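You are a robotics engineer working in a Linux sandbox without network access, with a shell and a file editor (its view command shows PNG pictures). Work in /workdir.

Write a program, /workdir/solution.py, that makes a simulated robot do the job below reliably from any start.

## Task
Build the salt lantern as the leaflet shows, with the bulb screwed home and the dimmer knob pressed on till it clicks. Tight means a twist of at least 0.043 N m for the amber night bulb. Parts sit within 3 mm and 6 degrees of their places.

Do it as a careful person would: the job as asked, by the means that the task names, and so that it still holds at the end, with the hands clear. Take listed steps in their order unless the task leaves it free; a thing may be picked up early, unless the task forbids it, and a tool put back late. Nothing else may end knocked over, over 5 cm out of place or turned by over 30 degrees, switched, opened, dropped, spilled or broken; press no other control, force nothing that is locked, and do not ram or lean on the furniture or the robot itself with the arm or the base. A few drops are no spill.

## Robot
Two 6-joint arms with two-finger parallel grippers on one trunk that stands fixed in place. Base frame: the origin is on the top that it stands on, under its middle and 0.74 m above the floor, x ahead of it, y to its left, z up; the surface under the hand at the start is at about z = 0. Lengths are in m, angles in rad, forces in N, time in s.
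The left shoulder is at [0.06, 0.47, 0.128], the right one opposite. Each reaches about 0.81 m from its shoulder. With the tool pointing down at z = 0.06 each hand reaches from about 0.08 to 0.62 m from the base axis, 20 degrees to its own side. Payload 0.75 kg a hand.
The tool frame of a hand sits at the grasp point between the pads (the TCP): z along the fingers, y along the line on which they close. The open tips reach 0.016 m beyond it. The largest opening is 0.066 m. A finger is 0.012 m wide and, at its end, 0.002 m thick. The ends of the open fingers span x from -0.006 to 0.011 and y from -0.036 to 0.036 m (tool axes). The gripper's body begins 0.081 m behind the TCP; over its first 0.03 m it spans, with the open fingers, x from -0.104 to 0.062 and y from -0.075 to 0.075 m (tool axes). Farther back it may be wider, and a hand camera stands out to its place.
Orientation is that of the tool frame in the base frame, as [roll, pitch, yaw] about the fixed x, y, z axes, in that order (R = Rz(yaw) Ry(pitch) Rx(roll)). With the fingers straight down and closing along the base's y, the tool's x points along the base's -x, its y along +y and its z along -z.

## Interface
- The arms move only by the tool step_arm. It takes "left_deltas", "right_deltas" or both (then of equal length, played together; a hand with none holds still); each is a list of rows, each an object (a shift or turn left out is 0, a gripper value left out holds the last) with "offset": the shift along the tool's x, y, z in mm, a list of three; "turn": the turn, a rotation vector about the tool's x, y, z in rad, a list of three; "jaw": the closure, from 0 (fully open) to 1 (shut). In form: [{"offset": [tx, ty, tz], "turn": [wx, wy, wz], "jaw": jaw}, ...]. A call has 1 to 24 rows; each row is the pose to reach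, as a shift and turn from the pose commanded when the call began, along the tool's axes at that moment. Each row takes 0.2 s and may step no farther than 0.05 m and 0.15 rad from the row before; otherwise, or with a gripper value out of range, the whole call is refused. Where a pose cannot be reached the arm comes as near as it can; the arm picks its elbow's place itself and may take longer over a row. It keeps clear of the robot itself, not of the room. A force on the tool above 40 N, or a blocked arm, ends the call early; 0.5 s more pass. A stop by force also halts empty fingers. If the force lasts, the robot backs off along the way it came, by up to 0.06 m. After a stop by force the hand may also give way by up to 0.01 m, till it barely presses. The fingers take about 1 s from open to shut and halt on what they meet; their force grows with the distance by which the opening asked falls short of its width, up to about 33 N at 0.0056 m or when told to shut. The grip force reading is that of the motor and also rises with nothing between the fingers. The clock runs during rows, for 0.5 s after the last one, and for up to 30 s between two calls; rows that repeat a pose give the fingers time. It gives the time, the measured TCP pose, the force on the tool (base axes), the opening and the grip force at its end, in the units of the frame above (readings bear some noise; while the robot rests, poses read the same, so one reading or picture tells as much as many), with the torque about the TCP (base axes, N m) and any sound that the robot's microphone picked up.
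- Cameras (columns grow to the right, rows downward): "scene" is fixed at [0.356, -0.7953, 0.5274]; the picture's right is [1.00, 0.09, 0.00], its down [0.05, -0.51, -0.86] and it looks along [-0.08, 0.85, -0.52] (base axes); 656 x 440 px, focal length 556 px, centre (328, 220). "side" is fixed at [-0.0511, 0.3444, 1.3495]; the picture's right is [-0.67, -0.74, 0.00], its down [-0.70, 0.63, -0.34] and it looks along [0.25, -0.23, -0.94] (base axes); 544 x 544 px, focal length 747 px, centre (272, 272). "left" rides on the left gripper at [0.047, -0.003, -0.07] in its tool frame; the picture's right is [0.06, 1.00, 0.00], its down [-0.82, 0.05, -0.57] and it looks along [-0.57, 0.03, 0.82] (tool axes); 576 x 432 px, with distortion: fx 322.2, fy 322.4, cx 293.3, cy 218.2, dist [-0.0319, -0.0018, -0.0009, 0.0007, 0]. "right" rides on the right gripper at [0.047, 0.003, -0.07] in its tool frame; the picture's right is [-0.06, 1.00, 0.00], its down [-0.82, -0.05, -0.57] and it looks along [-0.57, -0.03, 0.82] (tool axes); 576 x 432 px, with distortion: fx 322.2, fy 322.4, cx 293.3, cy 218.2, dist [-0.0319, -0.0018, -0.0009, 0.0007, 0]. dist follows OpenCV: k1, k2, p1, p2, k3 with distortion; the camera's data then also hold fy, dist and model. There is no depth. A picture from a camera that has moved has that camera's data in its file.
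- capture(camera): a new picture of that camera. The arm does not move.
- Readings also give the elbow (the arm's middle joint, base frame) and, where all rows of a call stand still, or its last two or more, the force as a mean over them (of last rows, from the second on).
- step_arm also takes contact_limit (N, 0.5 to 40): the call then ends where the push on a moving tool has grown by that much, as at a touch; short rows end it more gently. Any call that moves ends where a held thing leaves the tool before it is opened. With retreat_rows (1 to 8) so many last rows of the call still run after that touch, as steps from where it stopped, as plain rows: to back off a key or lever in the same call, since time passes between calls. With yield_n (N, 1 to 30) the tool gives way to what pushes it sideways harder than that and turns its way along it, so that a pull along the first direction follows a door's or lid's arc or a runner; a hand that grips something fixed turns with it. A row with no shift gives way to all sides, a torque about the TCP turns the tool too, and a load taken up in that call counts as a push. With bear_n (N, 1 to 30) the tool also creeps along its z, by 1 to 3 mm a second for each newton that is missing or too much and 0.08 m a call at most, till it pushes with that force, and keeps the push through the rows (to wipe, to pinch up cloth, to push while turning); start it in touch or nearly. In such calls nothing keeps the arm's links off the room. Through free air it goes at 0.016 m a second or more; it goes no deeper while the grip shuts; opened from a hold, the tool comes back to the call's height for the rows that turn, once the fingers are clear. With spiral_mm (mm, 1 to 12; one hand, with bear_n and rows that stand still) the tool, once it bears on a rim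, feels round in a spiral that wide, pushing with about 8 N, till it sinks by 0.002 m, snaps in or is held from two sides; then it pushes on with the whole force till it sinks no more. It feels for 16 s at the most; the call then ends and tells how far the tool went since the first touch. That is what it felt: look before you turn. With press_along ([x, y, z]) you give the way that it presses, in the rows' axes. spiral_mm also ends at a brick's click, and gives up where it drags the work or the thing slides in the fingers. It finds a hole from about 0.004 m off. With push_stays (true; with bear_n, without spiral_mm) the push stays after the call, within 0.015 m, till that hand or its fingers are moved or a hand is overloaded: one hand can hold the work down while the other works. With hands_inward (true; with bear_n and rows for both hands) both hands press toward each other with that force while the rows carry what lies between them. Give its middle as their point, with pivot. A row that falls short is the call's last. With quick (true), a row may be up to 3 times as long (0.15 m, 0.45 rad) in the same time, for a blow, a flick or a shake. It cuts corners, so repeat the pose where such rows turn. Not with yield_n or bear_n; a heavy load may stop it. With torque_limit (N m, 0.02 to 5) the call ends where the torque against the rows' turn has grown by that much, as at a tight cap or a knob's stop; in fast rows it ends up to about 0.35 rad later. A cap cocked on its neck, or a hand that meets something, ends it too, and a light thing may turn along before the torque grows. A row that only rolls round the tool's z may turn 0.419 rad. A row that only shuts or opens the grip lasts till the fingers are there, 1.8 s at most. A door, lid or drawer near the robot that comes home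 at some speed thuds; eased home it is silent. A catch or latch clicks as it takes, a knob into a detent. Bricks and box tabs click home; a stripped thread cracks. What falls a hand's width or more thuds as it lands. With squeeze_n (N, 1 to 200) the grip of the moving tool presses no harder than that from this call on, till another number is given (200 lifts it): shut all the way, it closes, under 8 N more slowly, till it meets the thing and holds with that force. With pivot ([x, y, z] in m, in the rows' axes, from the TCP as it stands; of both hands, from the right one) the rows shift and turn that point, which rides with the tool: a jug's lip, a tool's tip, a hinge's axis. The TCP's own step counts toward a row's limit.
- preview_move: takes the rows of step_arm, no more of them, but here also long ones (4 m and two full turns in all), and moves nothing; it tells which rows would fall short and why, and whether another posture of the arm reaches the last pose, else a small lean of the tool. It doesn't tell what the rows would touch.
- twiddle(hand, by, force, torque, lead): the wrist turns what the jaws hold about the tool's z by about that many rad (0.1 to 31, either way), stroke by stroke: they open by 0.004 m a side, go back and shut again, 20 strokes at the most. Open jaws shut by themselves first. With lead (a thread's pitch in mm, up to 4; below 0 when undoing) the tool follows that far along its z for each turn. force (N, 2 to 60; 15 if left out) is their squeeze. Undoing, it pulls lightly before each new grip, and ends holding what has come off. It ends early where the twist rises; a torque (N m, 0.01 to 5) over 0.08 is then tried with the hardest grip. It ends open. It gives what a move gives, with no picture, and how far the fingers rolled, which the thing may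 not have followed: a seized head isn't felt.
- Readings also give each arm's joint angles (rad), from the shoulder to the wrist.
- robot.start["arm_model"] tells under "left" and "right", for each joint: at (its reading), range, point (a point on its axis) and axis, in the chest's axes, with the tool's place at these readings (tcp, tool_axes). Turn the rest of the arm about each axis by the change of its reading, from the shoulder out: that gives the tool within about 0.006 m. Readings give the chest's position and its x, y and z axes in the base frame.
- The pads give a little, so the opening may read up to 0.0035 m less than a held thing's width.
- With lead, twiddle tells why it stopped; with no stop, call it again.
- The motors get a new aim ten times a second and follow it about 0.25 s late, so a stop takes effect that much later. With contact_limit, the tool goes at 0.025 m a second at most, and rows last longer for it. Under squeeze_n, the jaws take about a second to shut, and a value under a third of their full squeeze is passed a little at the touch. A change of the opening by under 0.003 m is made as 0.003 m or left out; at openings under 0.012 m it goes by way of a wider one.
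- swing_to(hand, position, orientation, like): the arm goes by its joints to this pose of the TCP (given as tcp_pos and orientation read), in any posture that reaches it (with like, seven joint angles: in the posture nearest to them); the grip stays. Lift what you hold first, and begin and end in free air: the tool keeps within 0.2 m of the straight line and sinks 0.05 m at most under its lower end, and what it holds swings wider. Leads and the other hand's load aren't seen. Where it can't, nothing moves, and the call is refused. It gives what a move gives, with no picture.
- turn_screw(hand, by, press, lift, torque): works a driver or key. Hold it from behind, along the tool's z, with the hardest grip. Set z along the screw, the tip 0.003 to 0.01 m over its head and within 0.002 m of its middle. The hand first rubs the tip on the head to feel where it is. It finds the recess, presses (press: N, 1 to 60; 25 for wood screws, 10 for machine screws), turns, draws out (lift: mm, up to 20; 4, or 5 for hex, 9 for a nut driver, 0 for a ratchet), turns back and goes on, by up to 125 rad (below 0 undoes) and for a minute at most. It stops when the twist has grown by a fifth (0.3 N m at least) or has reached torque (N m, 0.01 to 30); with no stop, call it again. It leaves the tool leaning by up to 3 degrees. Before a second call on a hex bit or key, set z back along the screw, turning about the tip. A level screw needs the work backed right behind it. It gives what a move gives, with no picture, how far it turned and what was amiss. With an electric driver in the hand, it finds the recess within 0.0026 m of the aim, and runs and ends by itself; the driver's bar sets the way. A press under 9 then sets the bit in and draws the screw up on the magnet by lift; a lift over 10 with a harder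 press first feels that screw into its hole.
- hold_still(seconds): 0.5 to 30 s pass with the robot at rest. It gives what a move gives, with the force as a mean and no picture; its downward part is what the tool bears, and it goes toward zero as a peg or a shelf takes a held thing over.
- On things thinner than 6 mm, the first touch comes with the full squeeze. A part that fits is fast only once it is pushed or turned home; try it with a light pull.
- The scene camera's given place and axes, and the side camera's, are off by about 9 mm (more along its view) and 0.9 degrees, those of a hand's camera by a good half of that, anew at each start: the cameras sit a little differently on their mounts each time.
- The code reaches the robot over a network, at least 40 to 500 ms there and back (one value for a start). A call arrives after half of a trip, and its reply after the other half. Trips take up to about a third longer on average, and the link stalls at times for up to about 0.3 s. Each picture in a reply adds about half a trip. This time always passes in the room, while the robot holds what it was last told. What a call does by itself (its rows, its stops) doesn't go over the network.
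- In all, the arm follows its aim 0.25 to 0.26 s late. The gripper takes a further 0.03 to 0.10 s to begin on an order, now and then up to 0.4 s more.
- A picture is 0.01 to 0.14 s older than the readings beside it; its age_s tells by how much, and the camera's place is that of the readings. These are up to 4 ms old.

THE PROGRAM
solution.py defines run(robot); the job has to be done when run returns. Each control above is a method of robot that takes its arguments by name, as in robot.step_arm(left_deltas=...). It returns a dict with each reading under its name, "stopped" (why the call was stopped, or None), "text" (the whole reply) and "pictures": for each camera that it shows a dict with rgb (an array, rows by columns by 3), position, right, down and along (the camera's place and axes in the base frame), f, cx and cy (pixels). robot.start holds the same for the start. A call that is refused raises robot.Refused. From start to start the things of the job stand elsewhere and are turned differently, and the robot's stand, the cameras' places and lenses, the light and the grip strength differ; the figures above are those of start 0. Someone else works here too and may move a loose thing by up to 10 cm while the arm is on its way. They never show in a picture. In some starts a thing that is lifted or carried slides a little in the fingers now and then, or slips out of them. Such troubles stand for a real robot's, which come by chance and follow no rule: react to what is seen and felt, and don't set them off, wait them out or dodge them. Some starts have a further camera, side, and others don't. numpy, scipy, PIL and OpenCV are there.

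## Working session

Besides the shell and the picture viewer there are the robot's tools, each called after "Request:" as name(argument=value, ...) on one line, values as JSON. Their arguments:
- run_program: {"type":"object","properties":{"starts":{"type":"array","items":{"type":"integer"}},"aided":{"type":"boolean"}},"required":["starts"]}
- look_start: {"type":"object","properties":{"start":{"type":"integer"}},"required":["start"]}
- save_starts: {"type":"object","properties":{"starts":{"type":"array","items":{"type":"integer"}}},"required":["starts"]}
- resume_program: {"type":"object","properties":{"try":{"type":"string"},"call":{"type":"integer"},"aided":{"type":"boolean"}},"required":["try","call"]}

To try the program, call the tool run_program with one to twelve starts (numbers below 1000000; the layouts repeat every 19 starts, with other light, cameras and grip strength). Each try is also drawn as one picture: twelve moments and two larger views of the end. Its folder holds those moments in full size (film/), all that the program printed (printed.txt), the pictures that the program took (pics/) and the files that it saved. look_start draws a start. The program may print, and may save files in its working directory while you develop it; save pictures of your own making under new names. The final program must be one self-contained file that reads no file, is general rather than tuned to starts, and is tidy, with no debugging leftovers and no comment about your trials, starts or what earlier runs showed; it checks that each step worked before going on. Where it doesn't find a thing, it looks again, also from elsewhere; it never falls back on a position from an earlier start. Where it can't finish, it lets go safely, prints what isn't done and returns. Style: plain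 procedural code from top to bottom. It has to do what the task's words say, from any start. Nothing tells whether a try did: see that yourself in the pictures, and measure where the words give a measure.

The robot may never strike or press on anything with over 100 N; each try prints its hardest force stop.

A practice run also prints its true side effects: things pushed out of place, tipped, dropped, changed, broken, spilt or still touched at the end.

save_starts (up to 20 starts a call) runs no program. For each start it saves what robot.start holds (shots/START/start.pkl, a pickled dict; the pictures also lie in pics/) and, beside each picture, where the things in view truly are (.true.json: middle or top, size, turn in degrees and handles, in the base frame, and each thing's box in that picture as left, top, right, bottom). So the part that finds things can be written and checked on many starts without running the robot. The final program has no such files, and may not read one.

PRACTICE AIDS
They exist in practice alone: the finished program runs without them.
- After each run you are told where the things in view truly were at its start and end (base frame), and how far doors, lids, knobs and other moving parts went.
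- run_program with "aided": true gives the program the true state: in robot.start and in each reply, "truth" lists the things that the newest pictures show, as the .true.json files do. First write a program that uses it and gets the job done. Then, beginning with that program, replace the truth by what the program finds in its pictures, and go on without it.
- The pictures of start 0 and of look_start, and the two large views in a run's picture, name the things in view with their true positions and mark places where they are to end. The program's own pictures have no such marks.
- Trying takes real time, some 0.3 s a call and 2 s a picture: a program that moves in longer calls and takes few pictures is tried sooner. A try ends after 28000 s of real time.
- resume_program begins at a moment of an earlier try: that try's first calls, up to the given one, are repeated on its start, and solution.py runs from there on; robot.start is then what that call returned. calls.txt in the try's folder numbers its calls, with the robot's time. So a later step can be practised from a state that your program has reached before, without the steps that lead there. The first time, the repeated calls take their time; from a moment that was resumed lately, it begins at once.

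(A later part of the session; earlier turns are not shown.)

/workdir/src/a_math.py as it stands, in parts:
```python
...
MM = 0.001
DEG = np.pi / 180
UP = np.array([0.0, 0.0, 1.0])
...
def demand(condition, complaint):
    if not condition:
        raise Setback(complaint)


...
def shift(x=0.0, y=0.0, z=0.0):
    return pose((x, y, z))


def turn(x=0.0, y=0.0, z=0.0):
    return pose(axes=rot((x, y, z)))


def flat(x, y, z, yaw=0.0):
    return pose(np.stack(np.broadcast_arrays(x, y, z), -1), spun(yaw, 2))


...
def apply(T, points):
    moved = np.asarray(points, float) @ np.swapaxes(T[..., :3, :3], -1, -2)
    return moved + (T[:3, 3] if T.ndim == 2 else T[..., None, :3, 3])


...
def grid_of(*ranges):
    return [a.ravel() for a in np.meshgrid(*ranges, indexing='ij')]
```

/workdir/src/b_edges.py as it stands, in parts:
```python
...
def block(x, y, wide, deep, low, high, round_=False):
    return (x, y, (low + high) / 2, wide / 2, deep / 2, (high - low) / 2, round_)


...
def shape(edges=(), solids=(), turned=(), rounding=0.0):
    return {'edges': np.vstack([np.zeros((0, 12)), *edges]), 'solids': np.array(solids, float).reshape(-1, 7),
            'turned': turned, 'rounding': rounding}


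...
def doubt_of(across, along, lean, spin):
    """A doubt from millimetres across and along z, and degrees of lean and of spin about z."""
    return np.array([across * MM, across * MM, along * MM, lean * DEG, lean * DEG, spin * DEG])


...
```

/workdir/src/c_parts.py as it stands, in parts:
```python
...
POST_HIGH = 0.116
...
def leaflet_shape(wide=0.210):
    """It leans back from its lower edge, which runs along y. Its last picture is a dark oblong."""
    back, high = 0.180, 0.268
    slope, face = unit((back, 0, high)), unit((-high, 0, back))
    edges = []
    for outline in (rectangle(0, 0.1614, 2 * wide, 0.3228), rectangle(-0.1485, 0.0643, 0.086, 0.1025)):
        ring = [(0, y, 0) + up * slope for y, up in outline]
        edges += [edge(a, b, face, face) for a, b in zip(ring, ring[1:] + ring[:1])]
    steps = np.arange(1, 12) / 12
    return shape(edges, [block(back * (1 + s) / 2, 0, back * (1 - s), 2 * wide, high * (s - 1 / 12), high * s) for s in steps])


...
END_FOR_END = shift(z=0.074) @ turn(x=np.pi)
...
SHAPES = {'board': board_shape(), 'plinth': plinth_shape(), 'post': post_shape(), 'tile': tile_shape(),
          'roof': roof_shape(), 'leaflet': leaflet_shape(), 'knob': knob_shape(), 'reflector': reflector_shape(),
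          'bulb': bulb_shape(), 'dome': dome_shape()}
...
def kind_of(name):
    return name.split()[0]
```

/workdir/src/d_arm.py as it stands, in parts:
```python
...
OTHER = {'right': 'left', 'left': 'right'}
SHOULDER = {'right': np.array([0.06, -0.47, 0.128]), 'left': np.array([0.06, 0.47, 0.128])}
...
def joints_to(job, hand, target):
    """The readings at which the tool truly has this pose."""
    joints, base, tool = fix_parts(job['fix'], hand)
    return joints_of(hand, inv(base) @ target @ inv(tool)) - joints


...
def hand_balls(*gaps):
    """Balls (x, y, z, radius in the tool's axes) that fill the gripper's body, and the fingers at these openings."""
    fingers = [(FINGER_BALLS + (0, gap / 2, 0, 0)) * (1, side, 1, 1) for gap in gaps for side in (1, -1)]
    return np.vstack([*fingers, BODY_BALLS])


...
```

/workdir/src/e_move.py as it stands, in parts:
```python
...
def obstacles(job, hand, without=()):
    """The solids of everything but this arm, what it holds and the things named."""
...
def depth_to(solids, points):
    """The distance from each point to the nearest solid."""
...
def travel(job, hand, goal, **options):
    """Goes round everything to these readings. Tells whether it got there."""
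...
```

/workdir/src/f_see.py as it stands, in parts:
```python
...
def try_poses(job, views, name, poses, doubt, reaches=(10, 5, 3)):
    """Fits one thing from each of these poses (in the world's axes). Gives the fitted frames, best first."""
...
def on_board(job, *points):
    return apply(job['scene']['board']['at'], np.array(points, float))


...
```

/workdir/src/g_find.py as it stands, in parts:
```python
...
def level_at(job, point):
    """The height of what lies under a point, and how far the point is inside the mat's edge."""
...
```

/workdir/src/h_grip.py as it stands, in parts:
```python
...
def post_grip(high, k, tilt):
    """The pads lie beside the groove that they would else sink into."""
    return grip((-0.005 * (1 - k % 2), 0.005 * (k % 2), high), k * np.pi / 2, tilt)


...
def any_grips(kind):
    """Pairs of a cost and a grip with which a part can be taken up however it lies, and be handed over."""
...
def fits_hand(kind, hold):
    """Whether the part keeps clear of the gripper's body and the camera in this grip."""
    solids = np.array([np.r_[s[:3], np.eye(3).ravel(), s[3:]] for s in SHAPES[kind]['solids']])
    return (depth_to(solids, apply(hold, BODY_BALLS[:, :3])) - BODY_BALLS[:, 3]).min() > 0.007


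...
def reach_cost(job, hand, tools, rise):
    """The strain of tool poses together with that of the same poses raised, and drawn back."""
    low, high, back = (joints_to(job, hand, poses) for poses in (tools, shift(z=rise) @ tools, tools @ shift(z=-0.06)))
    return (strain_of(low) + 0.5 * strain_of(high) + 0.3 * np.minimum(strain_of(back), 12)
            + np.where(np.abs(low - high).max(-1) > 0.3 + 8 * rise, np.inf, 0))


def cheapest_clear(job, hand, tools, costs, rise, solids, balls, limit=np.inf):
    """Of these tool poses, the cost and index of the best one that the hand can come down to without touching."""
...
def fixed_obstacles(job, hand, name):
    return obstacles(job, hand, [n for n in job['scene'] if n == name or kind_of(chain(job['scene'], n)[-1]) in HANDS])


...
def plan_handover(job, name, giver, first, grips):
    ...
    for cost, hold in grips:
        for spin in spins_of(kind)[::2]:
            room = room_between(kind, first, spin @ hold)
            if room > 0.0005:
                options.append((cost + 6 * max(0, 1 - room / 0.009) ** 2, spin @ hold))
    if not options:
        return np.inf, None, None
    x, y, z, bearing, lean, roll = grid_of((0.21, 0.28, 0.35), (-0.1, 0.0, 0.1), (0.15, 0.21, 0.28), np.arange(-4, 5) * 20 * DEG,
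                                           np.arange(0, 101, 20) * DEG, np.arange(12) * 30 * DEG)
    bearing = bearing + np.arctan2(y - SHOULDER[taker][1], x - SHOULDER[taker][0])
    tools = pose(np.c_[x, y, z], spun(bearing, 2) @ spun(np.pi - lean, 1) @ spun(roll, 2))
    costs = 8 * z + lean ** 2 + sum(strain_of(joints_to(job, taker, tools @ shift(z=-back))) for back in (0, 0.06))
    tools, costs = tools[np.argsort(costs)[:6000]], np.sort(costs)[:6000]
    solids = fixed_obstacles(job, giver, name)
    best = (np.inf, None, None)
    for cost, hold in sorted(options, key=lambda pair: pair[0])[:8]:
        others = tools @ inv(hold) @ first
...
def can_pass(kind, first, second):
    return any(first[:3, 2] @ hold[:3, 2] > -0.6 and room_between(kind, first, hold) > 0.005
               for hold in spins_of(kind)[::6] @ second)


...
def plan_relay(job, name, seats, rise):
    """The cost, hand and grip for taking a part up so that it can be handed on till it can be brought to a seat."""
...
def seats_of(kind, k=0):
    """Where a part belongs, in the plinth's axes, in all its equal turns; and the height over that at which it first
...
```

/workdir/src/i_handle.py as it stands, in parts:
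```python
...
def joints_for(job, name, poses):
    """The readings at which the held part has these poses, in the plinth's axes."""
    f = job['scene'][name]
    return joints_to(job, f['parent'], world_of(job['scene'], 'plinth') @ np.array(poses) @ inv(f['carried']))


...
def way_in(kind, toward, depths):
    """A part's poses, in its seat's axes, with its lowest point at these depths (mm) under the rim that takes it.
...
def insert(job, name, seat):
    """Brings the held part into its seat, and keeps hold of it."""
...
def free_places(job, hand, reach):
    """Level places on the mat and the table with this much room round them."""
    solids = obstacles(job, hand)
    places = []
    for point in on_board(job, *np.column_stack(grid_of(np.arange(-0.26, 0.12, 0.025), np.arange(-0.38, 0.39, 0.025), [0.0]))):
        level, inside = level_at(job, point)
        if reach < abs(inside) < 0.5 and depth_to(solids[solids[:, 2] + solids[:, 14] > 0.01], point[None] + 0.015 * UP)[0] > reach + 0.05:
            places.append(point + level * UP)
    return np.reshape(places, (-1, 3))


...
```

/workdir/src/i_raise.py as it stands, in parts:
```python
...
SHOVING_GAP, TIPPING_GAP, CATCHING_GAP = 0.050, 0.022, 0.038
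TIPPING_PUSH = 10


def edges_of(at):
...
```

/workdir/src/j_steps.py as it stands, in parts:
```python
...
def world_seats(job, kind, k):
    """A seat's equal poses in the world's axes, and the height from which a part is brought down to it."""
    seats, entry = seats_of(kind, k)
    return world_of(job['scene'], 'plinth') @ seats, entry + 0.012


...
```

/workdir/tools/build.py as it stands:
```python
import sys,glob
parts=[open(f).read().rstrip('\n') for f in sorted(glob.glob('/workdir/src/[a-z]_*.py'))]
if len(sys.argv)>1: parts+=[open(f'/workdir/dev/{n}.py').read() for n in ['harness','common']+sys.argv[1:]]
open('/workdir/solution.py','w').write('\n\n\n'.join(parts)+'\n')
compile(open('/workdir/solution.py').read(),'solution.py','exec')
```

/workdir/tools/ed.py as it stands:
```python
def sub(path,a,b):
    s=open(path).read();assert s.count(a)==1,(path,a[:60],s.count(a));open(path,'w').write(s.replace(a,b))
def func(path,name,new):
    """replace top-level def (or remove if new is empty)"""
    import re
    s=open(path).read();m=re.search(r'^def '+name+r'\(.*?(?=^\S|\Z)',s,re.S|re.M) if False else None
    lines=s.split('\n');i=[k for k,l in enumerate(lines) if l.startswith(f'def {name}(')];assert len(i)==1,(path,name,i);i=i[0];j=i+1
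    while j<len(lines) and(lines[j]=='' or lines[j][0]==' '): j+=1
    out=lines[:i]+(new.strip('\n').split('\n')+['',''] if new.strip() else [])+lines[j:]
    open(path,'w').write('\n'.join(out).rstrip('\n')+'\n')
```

View /workdir/v/a.png

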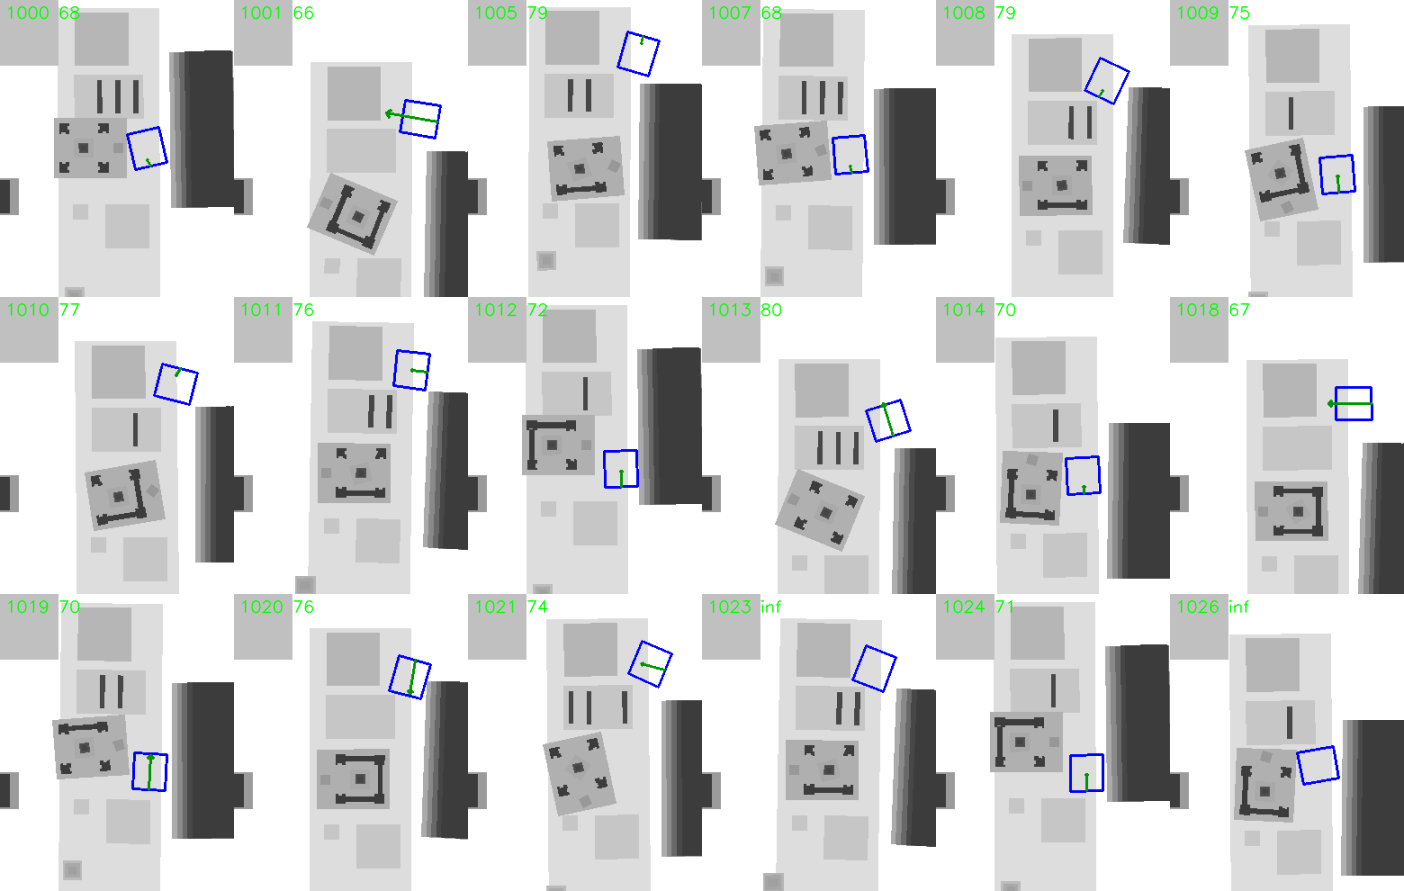

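```bash
cd /workdir; cat tools/lg.sh; tools/lg.sh 024_start27 175 235 150 | grep -v "^.[0-9]*. look" | head -40; echo; tools/lg.sh 024_start32 55 70 150 | head -20
```

```text
#!/bin/bash
# lg.sh RUN from to
awk -v a=$2 -v b=$3 '{n=substr($1,2)+0; if(n>=a&&n<=b&&$0!~/None stops so far/&&$2!="MARK")print}' /workdir/runs/$1*/log.txt | sed -E 's/ +/ /g' | cut -c1-${4:-150}
[176] SAYS twiddle None fingers rolled: 6.283 | strokes: 5
[180] BUILT bulb 0 [-0.2 0.1 5. -0.6 -0. 0. ] 0.91/56
[184] eye bulb [ 0.1 -0.2 -0. -0.4 0.1 -0. ] 0.95/57
[201] SAYS twiddle None fingers rolled: 4.992 | strokes: 3
[206] eye bulb [-0.1 0.2 1.2 0. -0.1 0. ] 0.93/128
[206] bulb [0.1 1.2 0.1]
[206] truth [([0.348, -0.054, 0.079], 65.0, 0)]
[206] SETBACK tightening the bulb the bulb is not screwed home
[211] eye bulb [-0.2 -0.1 -0. 0. -0.1 -0. ] 0.95/56
[218] SAYS twiddle the twist at the wrist rose to the torque asked for fingers rolled: 1.065 | strokes: 3 | stopped: the twist at the wrist rose to th
[219] SAYS twiddle the twist at the wrist rose to the torque asked for fingers rolled: 0.0 | strokes: 2 | stopped: the twist at the wrist rose to the 
[224] eye bulb [ 0.1 -0.1 0.8 0.1 -0.1 -0. ] 0.92/128
[224] bulb [0. 0.8 0.1]
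[224] truth [([0.348, -0.054, 0.078], -1.0, 0)]
[225] PICK post 2 right tilt -10 z 72
[230] eye post 2 [ 0.1 -0. -0. 0. -0. -0.4] 0.92/108
[232] eye post 2 [ 0. -0.1 -0. 0. -0. -0.2] 0.94/107
[235] got [ 0.4 0. -0.5] F [0.8 1.5 6.2] gap 25.1

[56] look off [-0.1 0.3 -0.7 -0.1 -0.1 0.1] slip [-0.4 -0.1 -1.1 -0.2 0.5 0.1] 0.88/76
[56] ENTER knob True 4.74
[57] carry off [-0.2 -0.5 2.7 0. -0.1 -0. ] F [-6.1 -9.5 4.8] gap 24.8
[59] look ('right', 'left') [False, True] board:0.96/76 plinth:0.98/240 reflector:0.73/37 knob:0.91/75
[59] look off [-0.2 -0.4 2.8 0.4 -0.2 0. ] slip [-0.3 -0.1 -1.2 -0.2 0.9 0.1] 0.91/75
[63] BUILT knob 0 [-0.2 -0.3 1.8 0. -0.2 0. ] 0.84/125
[63] SETBACK pressing the knob the knob is out of reach
[68] eye knob [-0.8 -0.3 -0.1 -0.8 1. -0. ] 0.94/54
```

```bash
cd /workdir && tools/lg.sh 024_start28 300 400 130 | grep -E "ENTER|PICK|look  off|SET|BUILT|SAYS" | head -50
```

```text
[309] ENTER post 2 True 10.26
[316] BUILT post 2 2 [ 0.7 0.3 0.4 -0.1 -0.1 -0. ] 0.93/311
[317] PICK tile 1 left tilt -30 z 70
[338] ENTER tile 1 False 2.83
[346] ENTER tile 1 False -0.87
[358] ENTER tile 1 False 0.68
[366] ENTER tile 1 False 1.40
[374] ENTER tile 1 False -9.89
[375] SETBACK tile the tile has swung in the fingers
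[380] PICK tile 1 right tilt -135 z 43
[395] PICK tile 1 left tilt -30 z 70
```

```bash
cd /workdir && tools/lg.sh 024_start28 325 440 135 | grep -E "ENTER|carry|look off|SET|BUILT|SAYS" | head -64; cat src/g_find.py | sed -n '/^def park/,/^def /p' ; grep -n "def park" -A22 src/*.py | cut -d- -f3- | head -40
```

```text
[328] look off slip [-1.3 0. 1.2 -0. -0.7 -0.2] 0.79/57
[332] carry off [-0.1 0.5 -3.3 0.3 0.3 -0.1] F [ 0.1 0.8 -4.3] gap 11.2
[333] carry off [ 0.2 1.7 -4. 0.6 -0. 0.1] F [-1.4 3.1 -3.1] gap 11.2
[335] look off [-1.2 1.1 -3.3 0.4 -0.2 0.7] slip [-1.4 -0. 1.4 -0.1 -0.9 -0.2] 0.84/57
[336] carry off [-0.2 -2. 6. -0.6 -0.2 0.3] F [-1.5 2.5 2.3] gap 11.2
[338] look off [ 0. -1.1 5.2 0. -0.1 0.2] slip [-1.1 0. 2.2 0. -0.3 -0.2] 0.82/55
[338] ENTER tile 1 False 2.83
[340] carry off [-1.6 0.2 -0.5 0.3 -0. -0.2] F [ 2.7 -4.1 -2.3] gap 11.2
[341] carry off [ 0.2 0.6 -1.5 0.2 0. 0.2] F [-2. 2.8 -3.4] gap 11.2
[343] look off [-0.2 -0.4 -2. -0.1 0. 0.6] slip [-1. 0. 2.6 0. -0.6 -0.3] 0.82/55
[344] carry off [ 0.7 -2.1 4.5 -0.6 -0.2 0.3] F [-1.9 3.1 1.8] gap 11.2
[346] look off [ 1.1 3.4 6.4 3.3 -0.2 0.2] slip [-1.3 0. 1. 0. 3.3 -0.3] 0.80/54
[346] ENTER tile 1 False -0.87
[348] carry off [-1. 0.6 -0.5 0.2 0.1 -0.2] F [ 1.1 -4.1 -1.6] gap 11.2
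[349] carry off [ 0.5 -0.7 0.8 -0.3 -0.1 0.1] F [-0.5 1.2 -1.9] gap 11.2
[351] look off [-0.3 -1.9 0.8 -0.7 -0.2 0.2] slip [-1.8 0. 1.1 -0.1 2.9 -0.2] 0.96/56
[352] carry off [-1.5 -0.7 -1.2 0.2 0.3 0.1] F [ 2.3 -4.1 -1.8] gap 11.2
[353] carry off [-0.3 -0.2 -0.2 0. 0.1 0.2] F [-1.1 3.7 -3.5] gap 11.2
[355] look off [-0.5 -0.4 -0.1 -0.1 0.1 0.1] slip [-1.9 0. 1.1 -0.1 2.8 -0.2] 0.96/56
[356] carry off [ 1.1 -2.2 7.5 -0.8 -0.4 0.2] F [-1.7 2.9 2.7] gap 11.2
[358] look off [ 1.5 -1.7 7.2 -0.2 -0.4 0.2] slip [-1.7 0. 1.5 -0. 3.4 -0.2] 0.87/53
[358] ENTER tile 1 False 0.68
[360] carry off [-0.8 -0.5 1.2 -0.2 0. 0.1] F [ 1. -4.5 -1.9] gap 11.2
[361] carry off [ 0.3 0.3 -0.6 0.1 -0. -0.1] F [-0.7 2.4 -2.7] gap 11.2
[363] look off [ 0.6 0.7 -0.5 0.1 -0. -0.3] slip [-1.6 -0. 1.3 -0. 3.5 -0.2] 0.92/51
[364] carry off [ 0.2 -3.6 5.6 -0.8 -0.3 0.1] F [-1.2 2.3 2.6] gap 11.2
[366] look off [ 0.9 -0.7 5.4 1.6 -0.6 -0.2] slip [-1.7 -0.2 1.6 -0.3 6. 0.2] 0.86/37
[366] ENTER tile 1 False 1.40
[368] carry off [ 0.3 1. 1.1 -0.2 0.2 0.1] F [ 1.4 -3.6 -1.1] gap 11.2
[369] carry off [ 1.2 -0.7 2.7 -0.4 -0.2 0.1] F [-0.8 2.2 -1.2] gap 11.2
[371] look off [ 1.3 0.8 3.4 0.7 -0. 0.3] slip [-1.9 -0.1 1. -0.1 7. -0.1] 1.00/25
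[372] carry off [ 0.8 -2.7 5. -0.9 -0.3 0.1] F [-0.6 0.2 2.8] gap 11.2
[374] look off [ 0.4 11. 9.5 11.3 -0.3 0.1] slip [-4.7 -0. -0.6 -0.1 19.1 0. ] 0.93/15
[374] ENTER tile 1 False -9.89
[375] SETBACK tile the tile has swung in the fingers
[380] look off slip [-4.6 -0. -0.5 -0.1 19.4 -0. ] 1.00/16
[391] look off slip [-0. 0. 0. 0. 0. 0.] 0.14/7
[395] look off slip [-0. 0. 0. 0. 0. 0.] 1.00/8
[406] look off slip [ 1.1 0.1 -1.7 0.2 1. -0. ] 0.91/56
[413] carry off [-0.8 2.9 -3.7 0.6 0.2 0. ] F [ 0.1 -0.2 -2.6] gap 11.2
[414] carry off [-0.9 1.4 -1.1 0.1 0.1 -0.3] F [-1.4 2.6 -3.8] gap 11.2
[416] look off [-1.3 1. 0.6 -0.4 -0.2 -0.1] slip [ 0.2 0.1 -2.3 -0.2 0.5 0. ] 0.93/145
[417] carry off [ 1. 0.6 -3.1 0.6 -0. 0. ] F [ 0.2 -0.6 -4.2] gap 11.2
[418] carry off [ 0.3 0.7 -0.6 0.1 -0.2 -0.4] F [-1.6 2.7 -3.4] gap 11.2
[420] look off [ 0.8 1. -0.7 0.1 -0.2 -0.4] slip [ 0.3 0.1 -2.3 -0.1 0.5 -0. ] 0.94/145
[421] carry off [-0.5 2.1 -0.5 0.5 0.2 -0.1] F [-1.8 3.4 -3.6] gap 11.2
[423] look off [-0.8 1.8 -0.5 0.3 0.2 -0.2] slip [ 0.5 0.1 -2.1 -0.1 0.3 -0. ] 0.90/141
[423] ENTER tile 1 True 8.22
[425] carry off [-0.8 -0.6 -0. 0.1 -0.2 -0.4] F [-0.1 -2. -0.8] gap 11.2
[426] carry off [-0.7 -1.4 1.9 -0.3 -0.2 0. ] F [-0.8 2.8 5.7] gap 11.2
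[428] look off [-0.7 -1.9 1.3 -0.1 -0.2 0.1] slip [ 0.2 -0. -2. -0. 0.5 0. ] 1.00/54
[432] BUILT tile 1 0 [ 0.6 0.3 -0.1 -0.2 -0.3 1. ] 0.99/149
src/f_see.py:344:def park(job, hand):
    side = np.sign(SHOULDER[hand][1])
    goal = joints_of(hand, pose((0.32, 0.45 * side, 0.27), spun(170 * DEG, 1)))
    return np.abs(goal - job[hand]['q']).max() < 0.1 or travel(job, hand, goal)


def on_board(job, *points):
    return apply(job['scene']['board']['at'], np.array(points, float))


def calibrate_camera(job, hand):
    arm, shots = job[hand], []
    for gap in (0.024, WIDEST):
        set_jaw(job, hand, gap)
        shots.append((take_view(job, hand), arm['gap']))
    support, arm['mount'] = fit_mount(shots, arm['given mount'])
    mask_fingers(arm['view'], arm['mount'], arm['gap'])
    place_arms(job)
    return support > 0.75
```

```bash
cd /workdir && cat tools/lint.py | head -30; python3 tools/build.py && python3 tools/lint.py; awk 'length>125' solution.py | wc -l; awk 'length>130' solution.py | wc -l;  python3 -m pyflakes solution.py 2>&1 | head
```

```text
import ast,builtins,sys,symtable
src=open('/workdir/solution.py').read();top=symtable.symtable(src,'s','exec')
defined={s.get_name() for s in top.get_symbols() if s.is_assigned() or s.is_imported() or s.is_namespace()}
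used=set()
def walk(t):
    for s in t.get_symbols():
        if s.is_referenced() and s.is_global(): used.add(s.get_name())
        if t.get_type()=='function' and s.is_local() and not s.is_referenced() and not s.get_name().startswith(('_','.')) and not any(s.get_name() in [x.get_name() for x in c.get_symbols()] for c in t.get_children()): print('unused',t.get_name(),s.get_name())
    for c in t.get_children(): walk(c)
walk(top)
print('undefined',used-defined-set(dir(builtins)));print('unused globals',defined-used-{'run'})
print('long lines',[i+1 for i,l in enumerate(src.split('\n')) if len(l)>135],'lines',src.count('\n'))
unused rectangle x
unused rectangle y
unused rectangle wide
unused rectangle deep
unused pit z
unused pit step
unused lathe x
unused lathe y
unused lathe angle
unused visible_edges camera
unused camera_guesses back
unused camera_guesses normals
unused search view
unused search camera
unused search z
unused search slack
unused leaflet_shape slope
unused leaflet_shape face
unused hand_shape gap
unused slopes_of measure
unused slopes_of q
unused bear_down give
unused obstacles T
unused obstacles wider
unused clearances elbow
unused clearances wrist
unused raised ways
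unused genexpr each
unused find_plinth at
unused find_things board
unused box_guesses lines
unused box_poses scene
unused box_poses solids
unused box_poses turns
unused any_grips tilts
unused depth_of solids
unused fixed_obstacles name
unused swept hold
unused swept balls
unused one_step_back grips
unused plan_passing seats
unused plan_passing rise
unused rim_of half
unused way_in entry
unused way_in corner
unused way_in axis
unused coming_in side
unused coming_in hold
unused tipping pivot
unused plan_tipping job
unused plan_tipping solids
unused plan_tipping tools
unused plan_shove job
unused plan_shove solids
unused plan_shove tools
unused plan_shove extra
unused runs_of across
unused plan_raising finish
unused shove side
unused open_seats job
unused make_room name
unused make_room middle
undefined set()
unused globals set()
long lines [1720, 2171, 2245, 2319] lines 2784
28
10
python3.13: No module named pyflakes
```

```bash
cd /workdir && grep -nE '^.{126,}$' src/*.py | cut -c1-200
```

```text
src/c_parts.py:74:    return shape(edges, [block(back * (1 + s) / 2, 0, back * (1 - s), 2 * wide, high * (s - 1 / 12), high * s) for s in steps])
src/f_see.py:178:    marks = apply(poses, SHAPES[kind_of(name)]['solids'][0, :3] + SHAPES[kind_of(name)]['solids'][0, 3:6] * np.array([[1], [-1]]))
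src/f_see.py:204:    same, other = (try_poses(job, views, 'bulb', [each @ shift(z=z * MM) for z in (0, -3, 3)], doubt_of(2, 3, 2, 0), (10, 6, 3))[0]
src/f_see.py:248:    cost = sum(0.25 * np.argmax(values[:, None] == np.array(listed), 1) for values, listed in ((far, distances), (high, heights)))
src/f_see.py:278:        put(job, f'post {k}', shift(*place, MAT_TOP), doubt_of(1, 0, 0.15, 1.5), least=doubt_of(0.3, 0, 0.1, 0.5), landmark=True)
src/f_see.py:280:        put(job, f'tile {k}', shift(*place, MAT_TOP), doubt_of(1, 0, 0.15, 0.7), least=doubt_of(0.3, 0, 0.1, 0.3), landmark=True)
src/g_find.py:8:         'tile': [shift(), shift(-0.050, 0, 0.006) @ turn(y=np.pi / 2)], 'roof': [shift(), shift(z=ROOF_HIGH) @ turn(x=np.pi)]}
src/g_find.py:106:    poses = board @ flat(*grid_of(np.arange(0.145, 0.2, 0.004), np.arange(-0.15, 0.15, 0.004), [0.0], np.arange(-4, 5) * DEG))
src/g_find.py:166:                                         ((0.28, 0.32), (45, 55), (-40, -20, -60)), ((0.26, 0.3), (80, 70, 60), (0, 180, 90, -90)),
src/g_hunt.py:105:            marks = np.c_[apply(rest, points)[:, :2], np.full(len(points), apply(rest, points)[:, 2].mean()), tangents @ rest[:3, :3].T]
src/h_grip.py:47:        return [(abs(z - 0.04) * 15, post_grip(z, k, t)) for z in (0.02, 0.04, 0.065, 0.095) for k in range(4) for t in tilts]
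src/h_grip.py:98:    """The costs of the grips that fit, the grips, the part's equal turns, and the costs of reaching each grip at each turn."""
src/h_grip.py:128:                total, j = cheapest_clear(job, hand, seats @ holds[g], base[g] + take + put_costs[g], rise, solids, balls, best[0])
src/h_grip.py:141:            cost, j = cheapest_clear(job, hand, seats @ hold, base + reach_cost(job, hand, seats @ hold, rise), rise, solids, balls)
src/h_grip.py:171:    x, y, z, bearing, lean, roll = grid_of((0.21, 0.28, 0.35), (-0.1, 0.0, 0.1), (0.15, 0.21, 0.28), np.arange(-4, 5) * 20 * DEG,
src/h_grip.py:205:        pairs = [(7 + base + next((cost for cost, then in grips[OTHER[hand]][:8] if can_pass(kind, hold, then)), np.inf), hold)
src/i_handle.py:21:    best = try_poses(job, views, name, [at, *poses], np.maximum(f['doubt'], (f['least'] > 0) * doubt_of(2, 1, 1, 1)), (6, 3))[0]
src/i_handle.py:134:    half = {'tile': (0.008, 0.046), 'roof': (0.074, 0.074), 'reflector': (0.027, 0.027), 'dome': (0.027, 0.027)}.get(kind, (0.015, 0.015))
src/i_handle.py:189:    tops = np.array([[apply(at, POST_HIGH * UP)[:2] @ (1, 1j) for at in (seats_of('post', k)[0][0], job['scene'][name]['at'])]
src/i_handle.py:208:        if np.linalg.norm(off[:2]) < (0.004 if kind == 'post' else 0.002) and abs(off[2]) < 0.005 and np.linalg.norm(off[3:]) < 2.5 * DEG:
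src/i_handle.py:241:    demand(travel(job, hand, joints_for(job, name, seat @ way_in(kind, toward, [-22]))[0]), f'there is no way to carry the {kind}')
src/i_handle.py:280:    for point in on_board(job, *np.column_stack(grid_of(np.arange(-0.26, 0.12, 0.025), np.arange(-0.38, 0.39, 0.025), [0.0]))):
src/i_handle.py:282:        if reach < abs(inside) < 0.5 and depth_to(solids[solids[:, 2] + solids[:, 14] > 0.01], point[None] + 0.015 * UP)[0] > reach + 0.05:
src/i_handle.py:297:             + 20 * np.linalg.norm(poses[:, :2, 3] - (0.27, 0.25 * np.sign(SHOULDER[hand][1])), axis=1) + 3 * (1 + tools[:, 2, 2]))
src/i_raise.py:120:                fallback = 40 + 100 * np.linalg.norm((apply(sunk, rim).mean(0) - (0.17, 0.2, 0))[:2]) + 5 * job['dice'].random()
src/j_steps.py:61:        cost, hand, hold = min((cost, hand, hold), plan_relay(job, name, *world_seats(job, kind, k)), key=lambda plan: plan[0])
src/j_steps.py:132:        totals = costs + reach_cost(job, hand, tools, 0.03) + 0.3 * np.abs(joints_to(job, hand, tools) - job[hand]['q']).sum(1)
src/j_steps.py:133:        options.append((*cheapest_clear(job, hand, tools, totals, 0.03, fixed_obstacles(job, hand, name), hand_balls(gap)), hand))
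```

```bash
cd /workdir && sed -n 176,180p src/f_see.py; sed -n 203,206p src/f_see.py; sed -n 247,249p src/f_see.py; sed -n 276,281p src/f_see.py; sed -n 4,9p src/g_find.py; sed -n 105,107p src/g_find.py; sed -n 160,208p src/g_find.py
```

```text
        way = project(view, apply(back @ poses, points + 0.1 * MM * tangents)) - pixels
        scores += edge_score(view, pixels, way[..., ::-1] * (1, -1), slack)
    marks = apply(poses, SHAPES[kind_of(name)]['solids'][0, :3] + SHAPES[kind_of(name)]['solids'][0, 3:6] * np.array([[1], [-1]]))
    return poses[best_few(scores, marks.reshape(-1, 6), 0.003, count)]

    f, at = job['scene']['bulb'], world_of(job['scene'], 'bulb')
    same, other = (try_poses(job, views, 'bulb', [each @ shift(z=z * MM) for z in (0, -3, 3)], doubt_of(2, 3, 2, 0), (10, 6, 3))[0]
                   for each in (at, at @ END_FOR_END))
    if other['support'] > max(0.75, same['support'] + 0.08) and evidence(other) > evidence(same) + 6:
    far, high, bearing, roll = grid_of(distances, heights, around if bearings is None else bearings, around)
    cost = sum(0.25 * np.argmax(values[:, None] == np.array(listed), 1) for values, listed in ((far, distances), (high, heights)))
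    axes = spun(bearing, 2) @ spun(np.pi / 2 + high, 1) @ spun(roll, 2)
    put(job, 'board', at, 0.0, None, landmark=True)
    for k, place in enumerate(POSTS_AT):
        put(job, f'post {k}', shift(*place, MAT_TOP), doubt_of(1, 0, 0.15, 1.5), least=doubt_of(0.3, 0, 0.1, 0.5), landmark=True)
    for k, place in enumerate(TILES_AT):
        put(job, f'tile {k}', shift(*place, MAT_TOP), doubt_of(1, 0, 0.15, 0.7), least=doubt_of(0.3, 0, 0.1, 0.3), landmark=True)
    put(job, 'roof', shift(*ROOF_AT), doubt_of(1.5, 0, 0, 1), least=doubt_of(0.5, 0, 0, 0.3), landmark=True)
LYING = shift(-0.030, 0, 0.013) @ turn(y=np.pi / 2)
RESTS = {'knob': [shift(), shift(z=0.016) @ turn(x=np.pi), shift(-0.008, 0, 0.0129) @ turn(y=np.pi / 2)],
         'reflector': [shift(), shift(z=0.012) @ turn(x=np.pi)], 'bulb': [LYING], 'dome': [shift()],
         'post': [shift()] + [shift(-0.060, 0, 0.013) @ turn(y=np.pi / 2) @ turn(z=k * np.pi / 2) for k in range(4)],
         'tile': [shift(), shift(-0.050, 0, 0.006) @ turn(y=np.pi / 2)], 'roof': [shift(), shift(z=ROOF_HIGH) @ turn(x=np.pi)]}
TABLE = (-0.02, 0.66, -0.58, 0.45)
    board = job['scene']['board']['at']
    poses = board @ flat(*grid_of(np.arange(0.145, 0.2, 0.004), np.arange(-0.15, 0.15, 0.004), [0.0], np.arange(-4, 5) * DEG))
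    rows = SHAPES['leaflet']['edges'][::2]
def learn_arm(job, hand):
    """Looks at the plinth from several sides, first from afar, so as to learn how the arm's readings are off."""
    spots = apply(world_of(job['scene'], 'plinth'), patch(-0.08, 0.08, -0.1, 0.08, 0.0))
    toward = np.arctan2(*(spots.mean(0) - SHOULDER[hand])[1::-1])
    found = 0
    for distances, heights, bearings in (((0.36, 0.32), (70, 60, 50), (0, -20, 20)), ((0.30, 0.34), (50, 60), (40, 20, 60)),
                                         ((0.28, 0.32), (45, 55), (-40, -20, -60)), ((0.26, 0.3), (80, 70, 60), (0, 180, 90, -90)),
                                         ((0.38, 0.34), (55, 45), (20, -20, 0))):
        if found < 3 and go_to_look(job, hand, spots, distances, np.array(heights) * DEG, toward + np.array(bearings) * DEG):
            look(job, hand)
            found += job[hand]['located']
    return found >= 2


def survey(job):
    """Calibrates the cameras and finds the board, the leaflet, the plinth and the loose parts."""
    scene = job['scene']
    for hand in HANDS:
        renew_aim(job, hand)
        if not calibrate_camera(job, hand):
            park(job, hand)
            calibrate_camera(job, hand)
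    park(job, 'left')
    avoid = []
    for y in (-0.1, -0.05, -0.18, 0.0, -0.1):
        if find_board(job, 'right', job['right']['view']):
            break
        go_to_look(job, 'right', patch(0.22, 0.44, y - 0.1, y + 0.1), (0.38, 0.34), np.array([80, 70]) * DEG, avoid=avoid)
        take_view(job, 'right')
        place_arms(job)
        avoid.append(world_of(scene, 'right eye')[:3, 3])
    demand('board' in scene, 'the board is not to be found')
    put(job, 'leaflet', shift(0.160), 0.0)
    scene['leaflet'].update(use=0, margin=0.005, form=leaflet_shape(0.33))
    avoid = []
    spots = on_board(job, *patch(-0.03, 0.12, -0.24, 0.0), *patch(0.15, 0.22, -0.28, -0.03, 0.1))
    for _ in range(4):
        go_to_look(job, 'right', spots, (0.38, 0.34), np.array([70, 60, 50]) * DEG, np.arange(-1, 4) * 20 * DEG, avoid)
        view = look(job, 'right')['right eye']
        avoid.append(world_of(scene, 'right eye')[:3, 3])
        found = find_leaflet(job, 'right', view)
        if found:
            scene['leaflet'].update(at=found['at'], form=SHAPES['leaflet'])
            break
    find_things(job, ('plinth',) + LOOSE)
    demand(is_known(job, 'plinth'), 'the plinth is not to be found')
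    for hand in ('left', 'right'):
        park(job, OTHER[hand])
        demand(learn_arm(job, hand), f'the {hand} camera does not find the kit')
```

```bash
cd /workdir && python3 - <<'E'
import sys;sys.path.insert(0,'tools')
from ed import *
sub('src/c_parts.py',"""    steps = np.arange(1, 12) / 12
    return shape(edges, [block(back * (1 + s) / 2, 0, back * (1 - s), 2 * wide, high * (s - 1 / 12), high * s) for s in steps])""","""    return shape(edges, [block(back * (1 + s) / 2, 0, back * (1 - s), 2 * wide, high * (s - 1 / 12), high * s)
                         for s in np.arange(1, 12) / 12])""")
f='src/f_see.py'
sub(f,"""    marks = apply(poses, SHAPES[kind_of(name)]['solids'][0, :3] + SHAPES[kind_of(name)]['solids'][0, 3:6] * np.array([[1], [-1]]))
""","""    solid = SHAPES[kind_of(name)]['solids'][0]
    marks = apply(poses, [solid[:3] + solid[3:6], solid[:3] - solid[3:6]])
""")
sub(f,"""    same, other = (try_poses(job, views, 'bulb', [each @ shift(z=z * MM) for z in (0, -3, 3)], doubt_of(2, 3, 2, 0), (10, 6, 3))[0]
                   for each in (at, at @ END_FOR_END))""","""    same, other = (try_poses(job, views, 'bulb', [each @ shift(z=z * MM) for z in (0, -3, 3)], doubt_of(2, 3, 2, 0),
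                             (10, 6, 3))[0] for each in (at, at @ END_FOR_END))""")
sub(f,"""    cost = sum(0.25 * np.argmax(values[:, None] == np.array(listed), 1) for values, listed in ((far, distances), (high, heights)))""",
"""    cost = 0.25 * (np.argmax(far[:, None] == np.array(distances), 1) + np.argmax(high[:, None] == np.array(heights), 1))""")
sub(f,"MAT_TOP), doubt_of(1, 0, 0.15, 1.5), least=doubt_of(0.3, 0, 0.1, 0.5), landmark=True)","MAT_TOP), doubt_of(1, 0, 0.15, 1.5), least=doubt_of(0.3, 0, 0.1, 0.5),\n            landmark=True)")
sub(f,"MAT_TOP), doubt_of(1, 0, 0.15, 0.7), least=doubt_of(0.3, 0, 0.1, 0.3), landmark=True)","MAT_TOP), doubt_of(1, 0, 0.15, 0.7), least=doubt_of(0.3, 0, 0.1, 0.3),\n            landmark=True)")
f='src/g_find.py'
sub(f,"turn(y=np.pi / 2)], 'roof': [shift()","turn(y=np.pi / 2)],\n         'roof': [shift()")
sub(f,"""    poses = board @ flat(*grid_of(np.arange(0.145, 0.2, 0.004), np.arange(-0.15, 0.15, 0.004), [0.0], np.arange(-4, 5) * DEG))
""","""    x, y, yaw = grid_of(np.arange(0.145, 0.2, 0.004), np.arange(-0.15, 0.15, 0.004), np.arange(-4, 5) * DEG)
    poses = board @ flat(x, y, 0.0, yaw)
""")
sub(f,"""    for distances, heights, bearings in (((0.36, 0.32), (70, 60, 50), (0, -20, 20)), ((0.30, 0.34), (50, 60), (40, 20, 60)),
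                                         ((0.28, 0.32), (45, 55), (-40, -20, -60)), ((0.26, 0.3), (80, 70, 60), (0, 180, 90, -90)),
""","""    for distances, heights, bearings in (((0.36, 0.32), (70, 60, 50), (0, -20, 20)),
                                         ((0.30, 0.34), (50, 60), (40, 20, 60)),
                                         ((0.28, 0.32), (45, 55), (-40, -20, -60)),
                                         ((0.26, 0.30), (80, 70, 60), (0, 180, 90, -90)),
""")
sub('src/g_hunt.py',"""            marks = np.c_[apply(rest, points)[:, :2], np.full(len(points), apply(rest, points)[:, 2].mean()), tangents @ rest[:3, :3].T]
""","""            points = apply(rest, points)
            marks = np.c_[points[:, :2], np.full(len(points), points[:, 2].mean()), tangents @ rest[:3, :3].T]
""")
f='src/h_grip.py'
sub(f,"post_grip(z, k, t)) for z in (0.02,","post_grip(z, k, t))\n                for z in (0.02,")
sub(f,'''"""The costs of the grips that fit, the grips, the part's equal turns, and the costs of reaching each grip at each turn."""''','''"""The costs of the grips that fit, the grips, the part's equal turns, and the cost of reaching each at each turn."""''')
sub(f,"""                total, j = cheapest_clear(job, hand, seats @ holds[g], base[g] + take + put_costs[g], rise, solids, balls, best[0])
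""","""                costs = base[g] + take + put_costs[g]
                total, j = cheapest_clear(job, hand, seats @ holds[g], costs, rise, solids, balls, best[0])
""")
sub(f,"""            cost, j = cheapest_clear(job, hand, seats @ hold, base + reach_cost(job, hand, seats @ hold, rise), rise, solids, balls)
""","""            costs = base + reach_cost(job, hand, seats @ hold, rise)
            cost, j = cheapest_clear(job, hand, seats @ hold, costs, rise, solids, balls)
""")
sub(f,"""(0.15, 0.21, 0.28), np.arange(-4, 5) * 20 * DEG,
                                           np.arange(0, 101, 20) * DEG,""","""(0.15, 0.21, 0.28),
                                           np.arange(-4, 5) * 20 * DEG, np.arange(0, 101, 20) * DEG,""")
sub(f,"""        pairs = [(7 + base + next((cost for cost, then in grips[OTHER[hand]][:8] if can_pass(kind, hold, then)), np.inf), hold)
                 for base, hold in any_grips(kind) if grips[OTHER[hand]] and fits_hand(kind, hold)]""","""        later = grips[OTHER[hand]][:8]
        pairs = [(7 + base + next((cost for cost, then in later if can_pass(kind, hold, then)), np.inf), hold)
                 for base, hold in any_grips(kind) if later and fits_hand(kind, hold)]""")
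f='src/i_handle.py'
sub(f,"""    best = try_poses(job, views, name, [at, *poses], np.maximum(f['doubt'], (f['least'] > 0) * doubt_of(2, 1, 1, 1)), (6, 3))[0]
""","""    doubt = np.maximum(f['doubt'], (f['least'] > 0) * doubt_of(2, 1, 1, 1))
    best = try_poses(job, views, name, [at, *poses], doubt, (6, 3))[0]
""")
sub(f,"""    half = {'tile': (0.008, 0.046), 'roof': (0.074, 0.074), 'reflector': (0.027, 0.027), 'dome': (0.027, 0.027)}.get(kind, (0.015, 0.015))
""","""    half = MM * np.array({'tile': (8, 46), 'roof': (74, 74), 'reflector': (27, 27), 'dome': (27, 27)}.get(kind, (15, 15)))
""")
sub(f,"""    tops = np.array([[apply(at, POST_HIGH * UP)[:2] @ (1, 1j) for at in (seats_of('post', k)[0][0], job['scene'][name]['at'])]
                     for (other, k), name in job['built'].items() if other == 'post'])
""","""    posts = [(seats_of('post', k)[0][0], job['scene'][job['built']['post', k]]['at']) for k in range(4)]
    tops = np.array([[apply(at, POST_HIGH * UP)[:2] @ (1, 1j) for at in pair] for pair in posts])
""")
sub(f,"""        if np.linalg.norm(off[:2]) < (0.004 if kind == 'post' else 0.002) and abs(off[2]) < 0.005 and np.linalg.norm(off[3:]) < 2.5 * DEG:
""","""        is_over = np.linalg.norm(off[:2]) < (0.004 if kind == 'post' else 0.002)
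        if is_over and abs(off[2]) < 0.005 and np.linalg.norm(off[3:]) < 2.5 * DEG:
""")
sub(f,"""    demand(travel(job, hand, joints_for(job, name, seat @ way_in(kind, toward, [-22]))[0]), f'there is no way to carry the {kind}')
""","""    demand(travel(job, hand, joints_for(job, name, seat @ way_in(kind, toward, [-22]))[0]),
           f'there is no way to carry the {kind}')
""")
sub(f,"""    solids = obstacles(job, hand)
    places = []
    for point in on_board(job, *np.column_stack(grid_of(np.arange(-0.26, 0.12, 0.025), np.arange(-0.38, 0.39, 0.025), [0.0]))):
        level, inside = level_at(job, point)
        if reach < abs(inside) < 0.5 and depth_to(solids[solids[:, 2] + solids[:, 14] > 0.01], point[None] + 0.015 * UP)[0] > reach + 0.05:
""","""    solids = obstacles(job, hand)
    solids = solids[solids[:, 2] + solids[:, 14] > 0.01]
    points = np.column_stack(grid_of(np.arange(-0.26, 0.12, 0.025), np.arange(-0.38, 0.39, 0.025), [0.0]))
    places = []
    for point in on_board(job, *points):
        level, inside = level_at(job, point)
        if reach < abs(inside) < 0.5 and depth_to(solids, point[None] + 0.015 * UP)[0] > reach + 0.05:
""")
sub(f,"""             + 20 * np.linalg.norm(poses[:, :2, 3] - (0.27, 0.25 * np.sign(SHOULDER[hand][1])), axis=1) + 3 * (1 + tools[:, 2, 2]))
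""","""             + 20 * np.linalg.norm(poses[:, :2, 3] - (0.27, 0.25 * np.sign(SHOULDER[hand][1])), axis=1)
             + 3 * (1 + tools[:, 2, 2]))
""")
sub('src/i_raise.py',"""                fallback = 40 + 100 * np.linalg.norm((apply(sunk, rim).mean(0) - (0.17, 0.2, 0))[:2]) + 5 * job['dice'].random()
""","""                fallback = 40 + 100 * np.linalg.norm(apply(sunk, rim).mean(0) - EASY_REACH) + 5 * job['dice'].random()
""")
sub('src/i_raise.py',"TIPPING_PUSH = 10\n","TIPPING_PUSH = 10\nEASY_REACH = np.array([0.17, 0.2, 0.0])\n")
f='src/j_steps.py'
sub(f,"""        cost, hand, hold = min((cost, hand, hold), plan_relay(job, name, *world_seats(job, kind, k)), key=lambda plan: plan[0])
""","""        relay = plan_relay(job, name, *world_seats(job, kind, k))
        cost, hand, hold = min((cost, hand, hold), relay, key=lambda plan: plan[0])
""")
sub(f,"""        totals = costs + reach_cost(job, hand, tools, 0.03) + 0.3 * np.abs(joints_to(job, hand, tools) - job[hand]['q']).sum(1)
        options.append((*cheapest_clear(job, hand, tools, totals, 0.03, fixed_obstacles(job, hand, name), hand_balls(gap)), hand))
""","""        way = np.abs(joints_to(job, hand, tools) - job[hand]['q']).sum(1)
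        totals, solids = costs + reach_cost(job, hand, tools, 0.03) + 0.3 * way, fixed_obstacles(job, hand, name)
        options.append((*cheapest_clear(job, hand, tools, totals, 0.03, solids, hand_balls(gap)), hand))
""")
E
grep -nE '^.{126,}$' src/*.py | cut -c1-100; python3 tools/build.py; python3 tools/lint.py | tail -3; cat dev/full.py; python3 tools/build.py lay full; cat tools/brief.py; cp -r src /workdir/v/src_w10a
```

```text
src/h_grip.py:175:                                           np.arange(-4, 5) * 20 * DEG, np.arange(
undefined set()
unused globals set()
long lines [] lines 2805
import sys,glob,re
for d in sorted(glob.glob(f'/workdir/runs/{sys.argv[1]}*')):
    L=open(d+'/log.txt').read().split('\n');out=[];cur=''
    for l in L:
        m=re.match(r'\[(\d+)\] +(.*)',l)
        if not m: 
            if 'Error' in l: out.append(l)
            continue
        n,t=m.groups();w=t.split()
        if w[0]=='PICK': cur+=f' <{n}:{w[1][:4]}{w[2] if w[2].isdigit() else ""}{[x for x in w if x in("left","right")][0][0]}'
        elif w[0]=='ENTER': cur+='+' if 'True' in t else '-'
        elif w[0]=='BUILT': cur+='>'
        elif w[0] in('SETBACK','ASIDE','REFUSED'): cur+=f'\n   [{n}] {t[:90]}\n  '
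        elif w[0]=='SAYS' and w[1]!='twiddle' and 'None stops so far' not in t: cur+=f' ({n} {t[14:70].replace("None ","")})'
        elif w[0]=='END': cur+=f' END {n} cpu {w[-1]}'
    print(d.split('/')[-1],cur,*out)
```

```bash
cd /workdir && python3 - <<'E'
import sys;sys.path.insert(0,'tools')
from ed import *
sub('src/h_grip.py',"np.arange(0, 101, 20) * DEG, np.arange(12) * 30 * DEG)","np.arange(6) * 20 * DEG, np.arange(12) * 30 * DEG)")
E
python3 tools/build.py lay full; grep -nE '^.{126,}$' src/*.py | wc -l
```

```text
0
```

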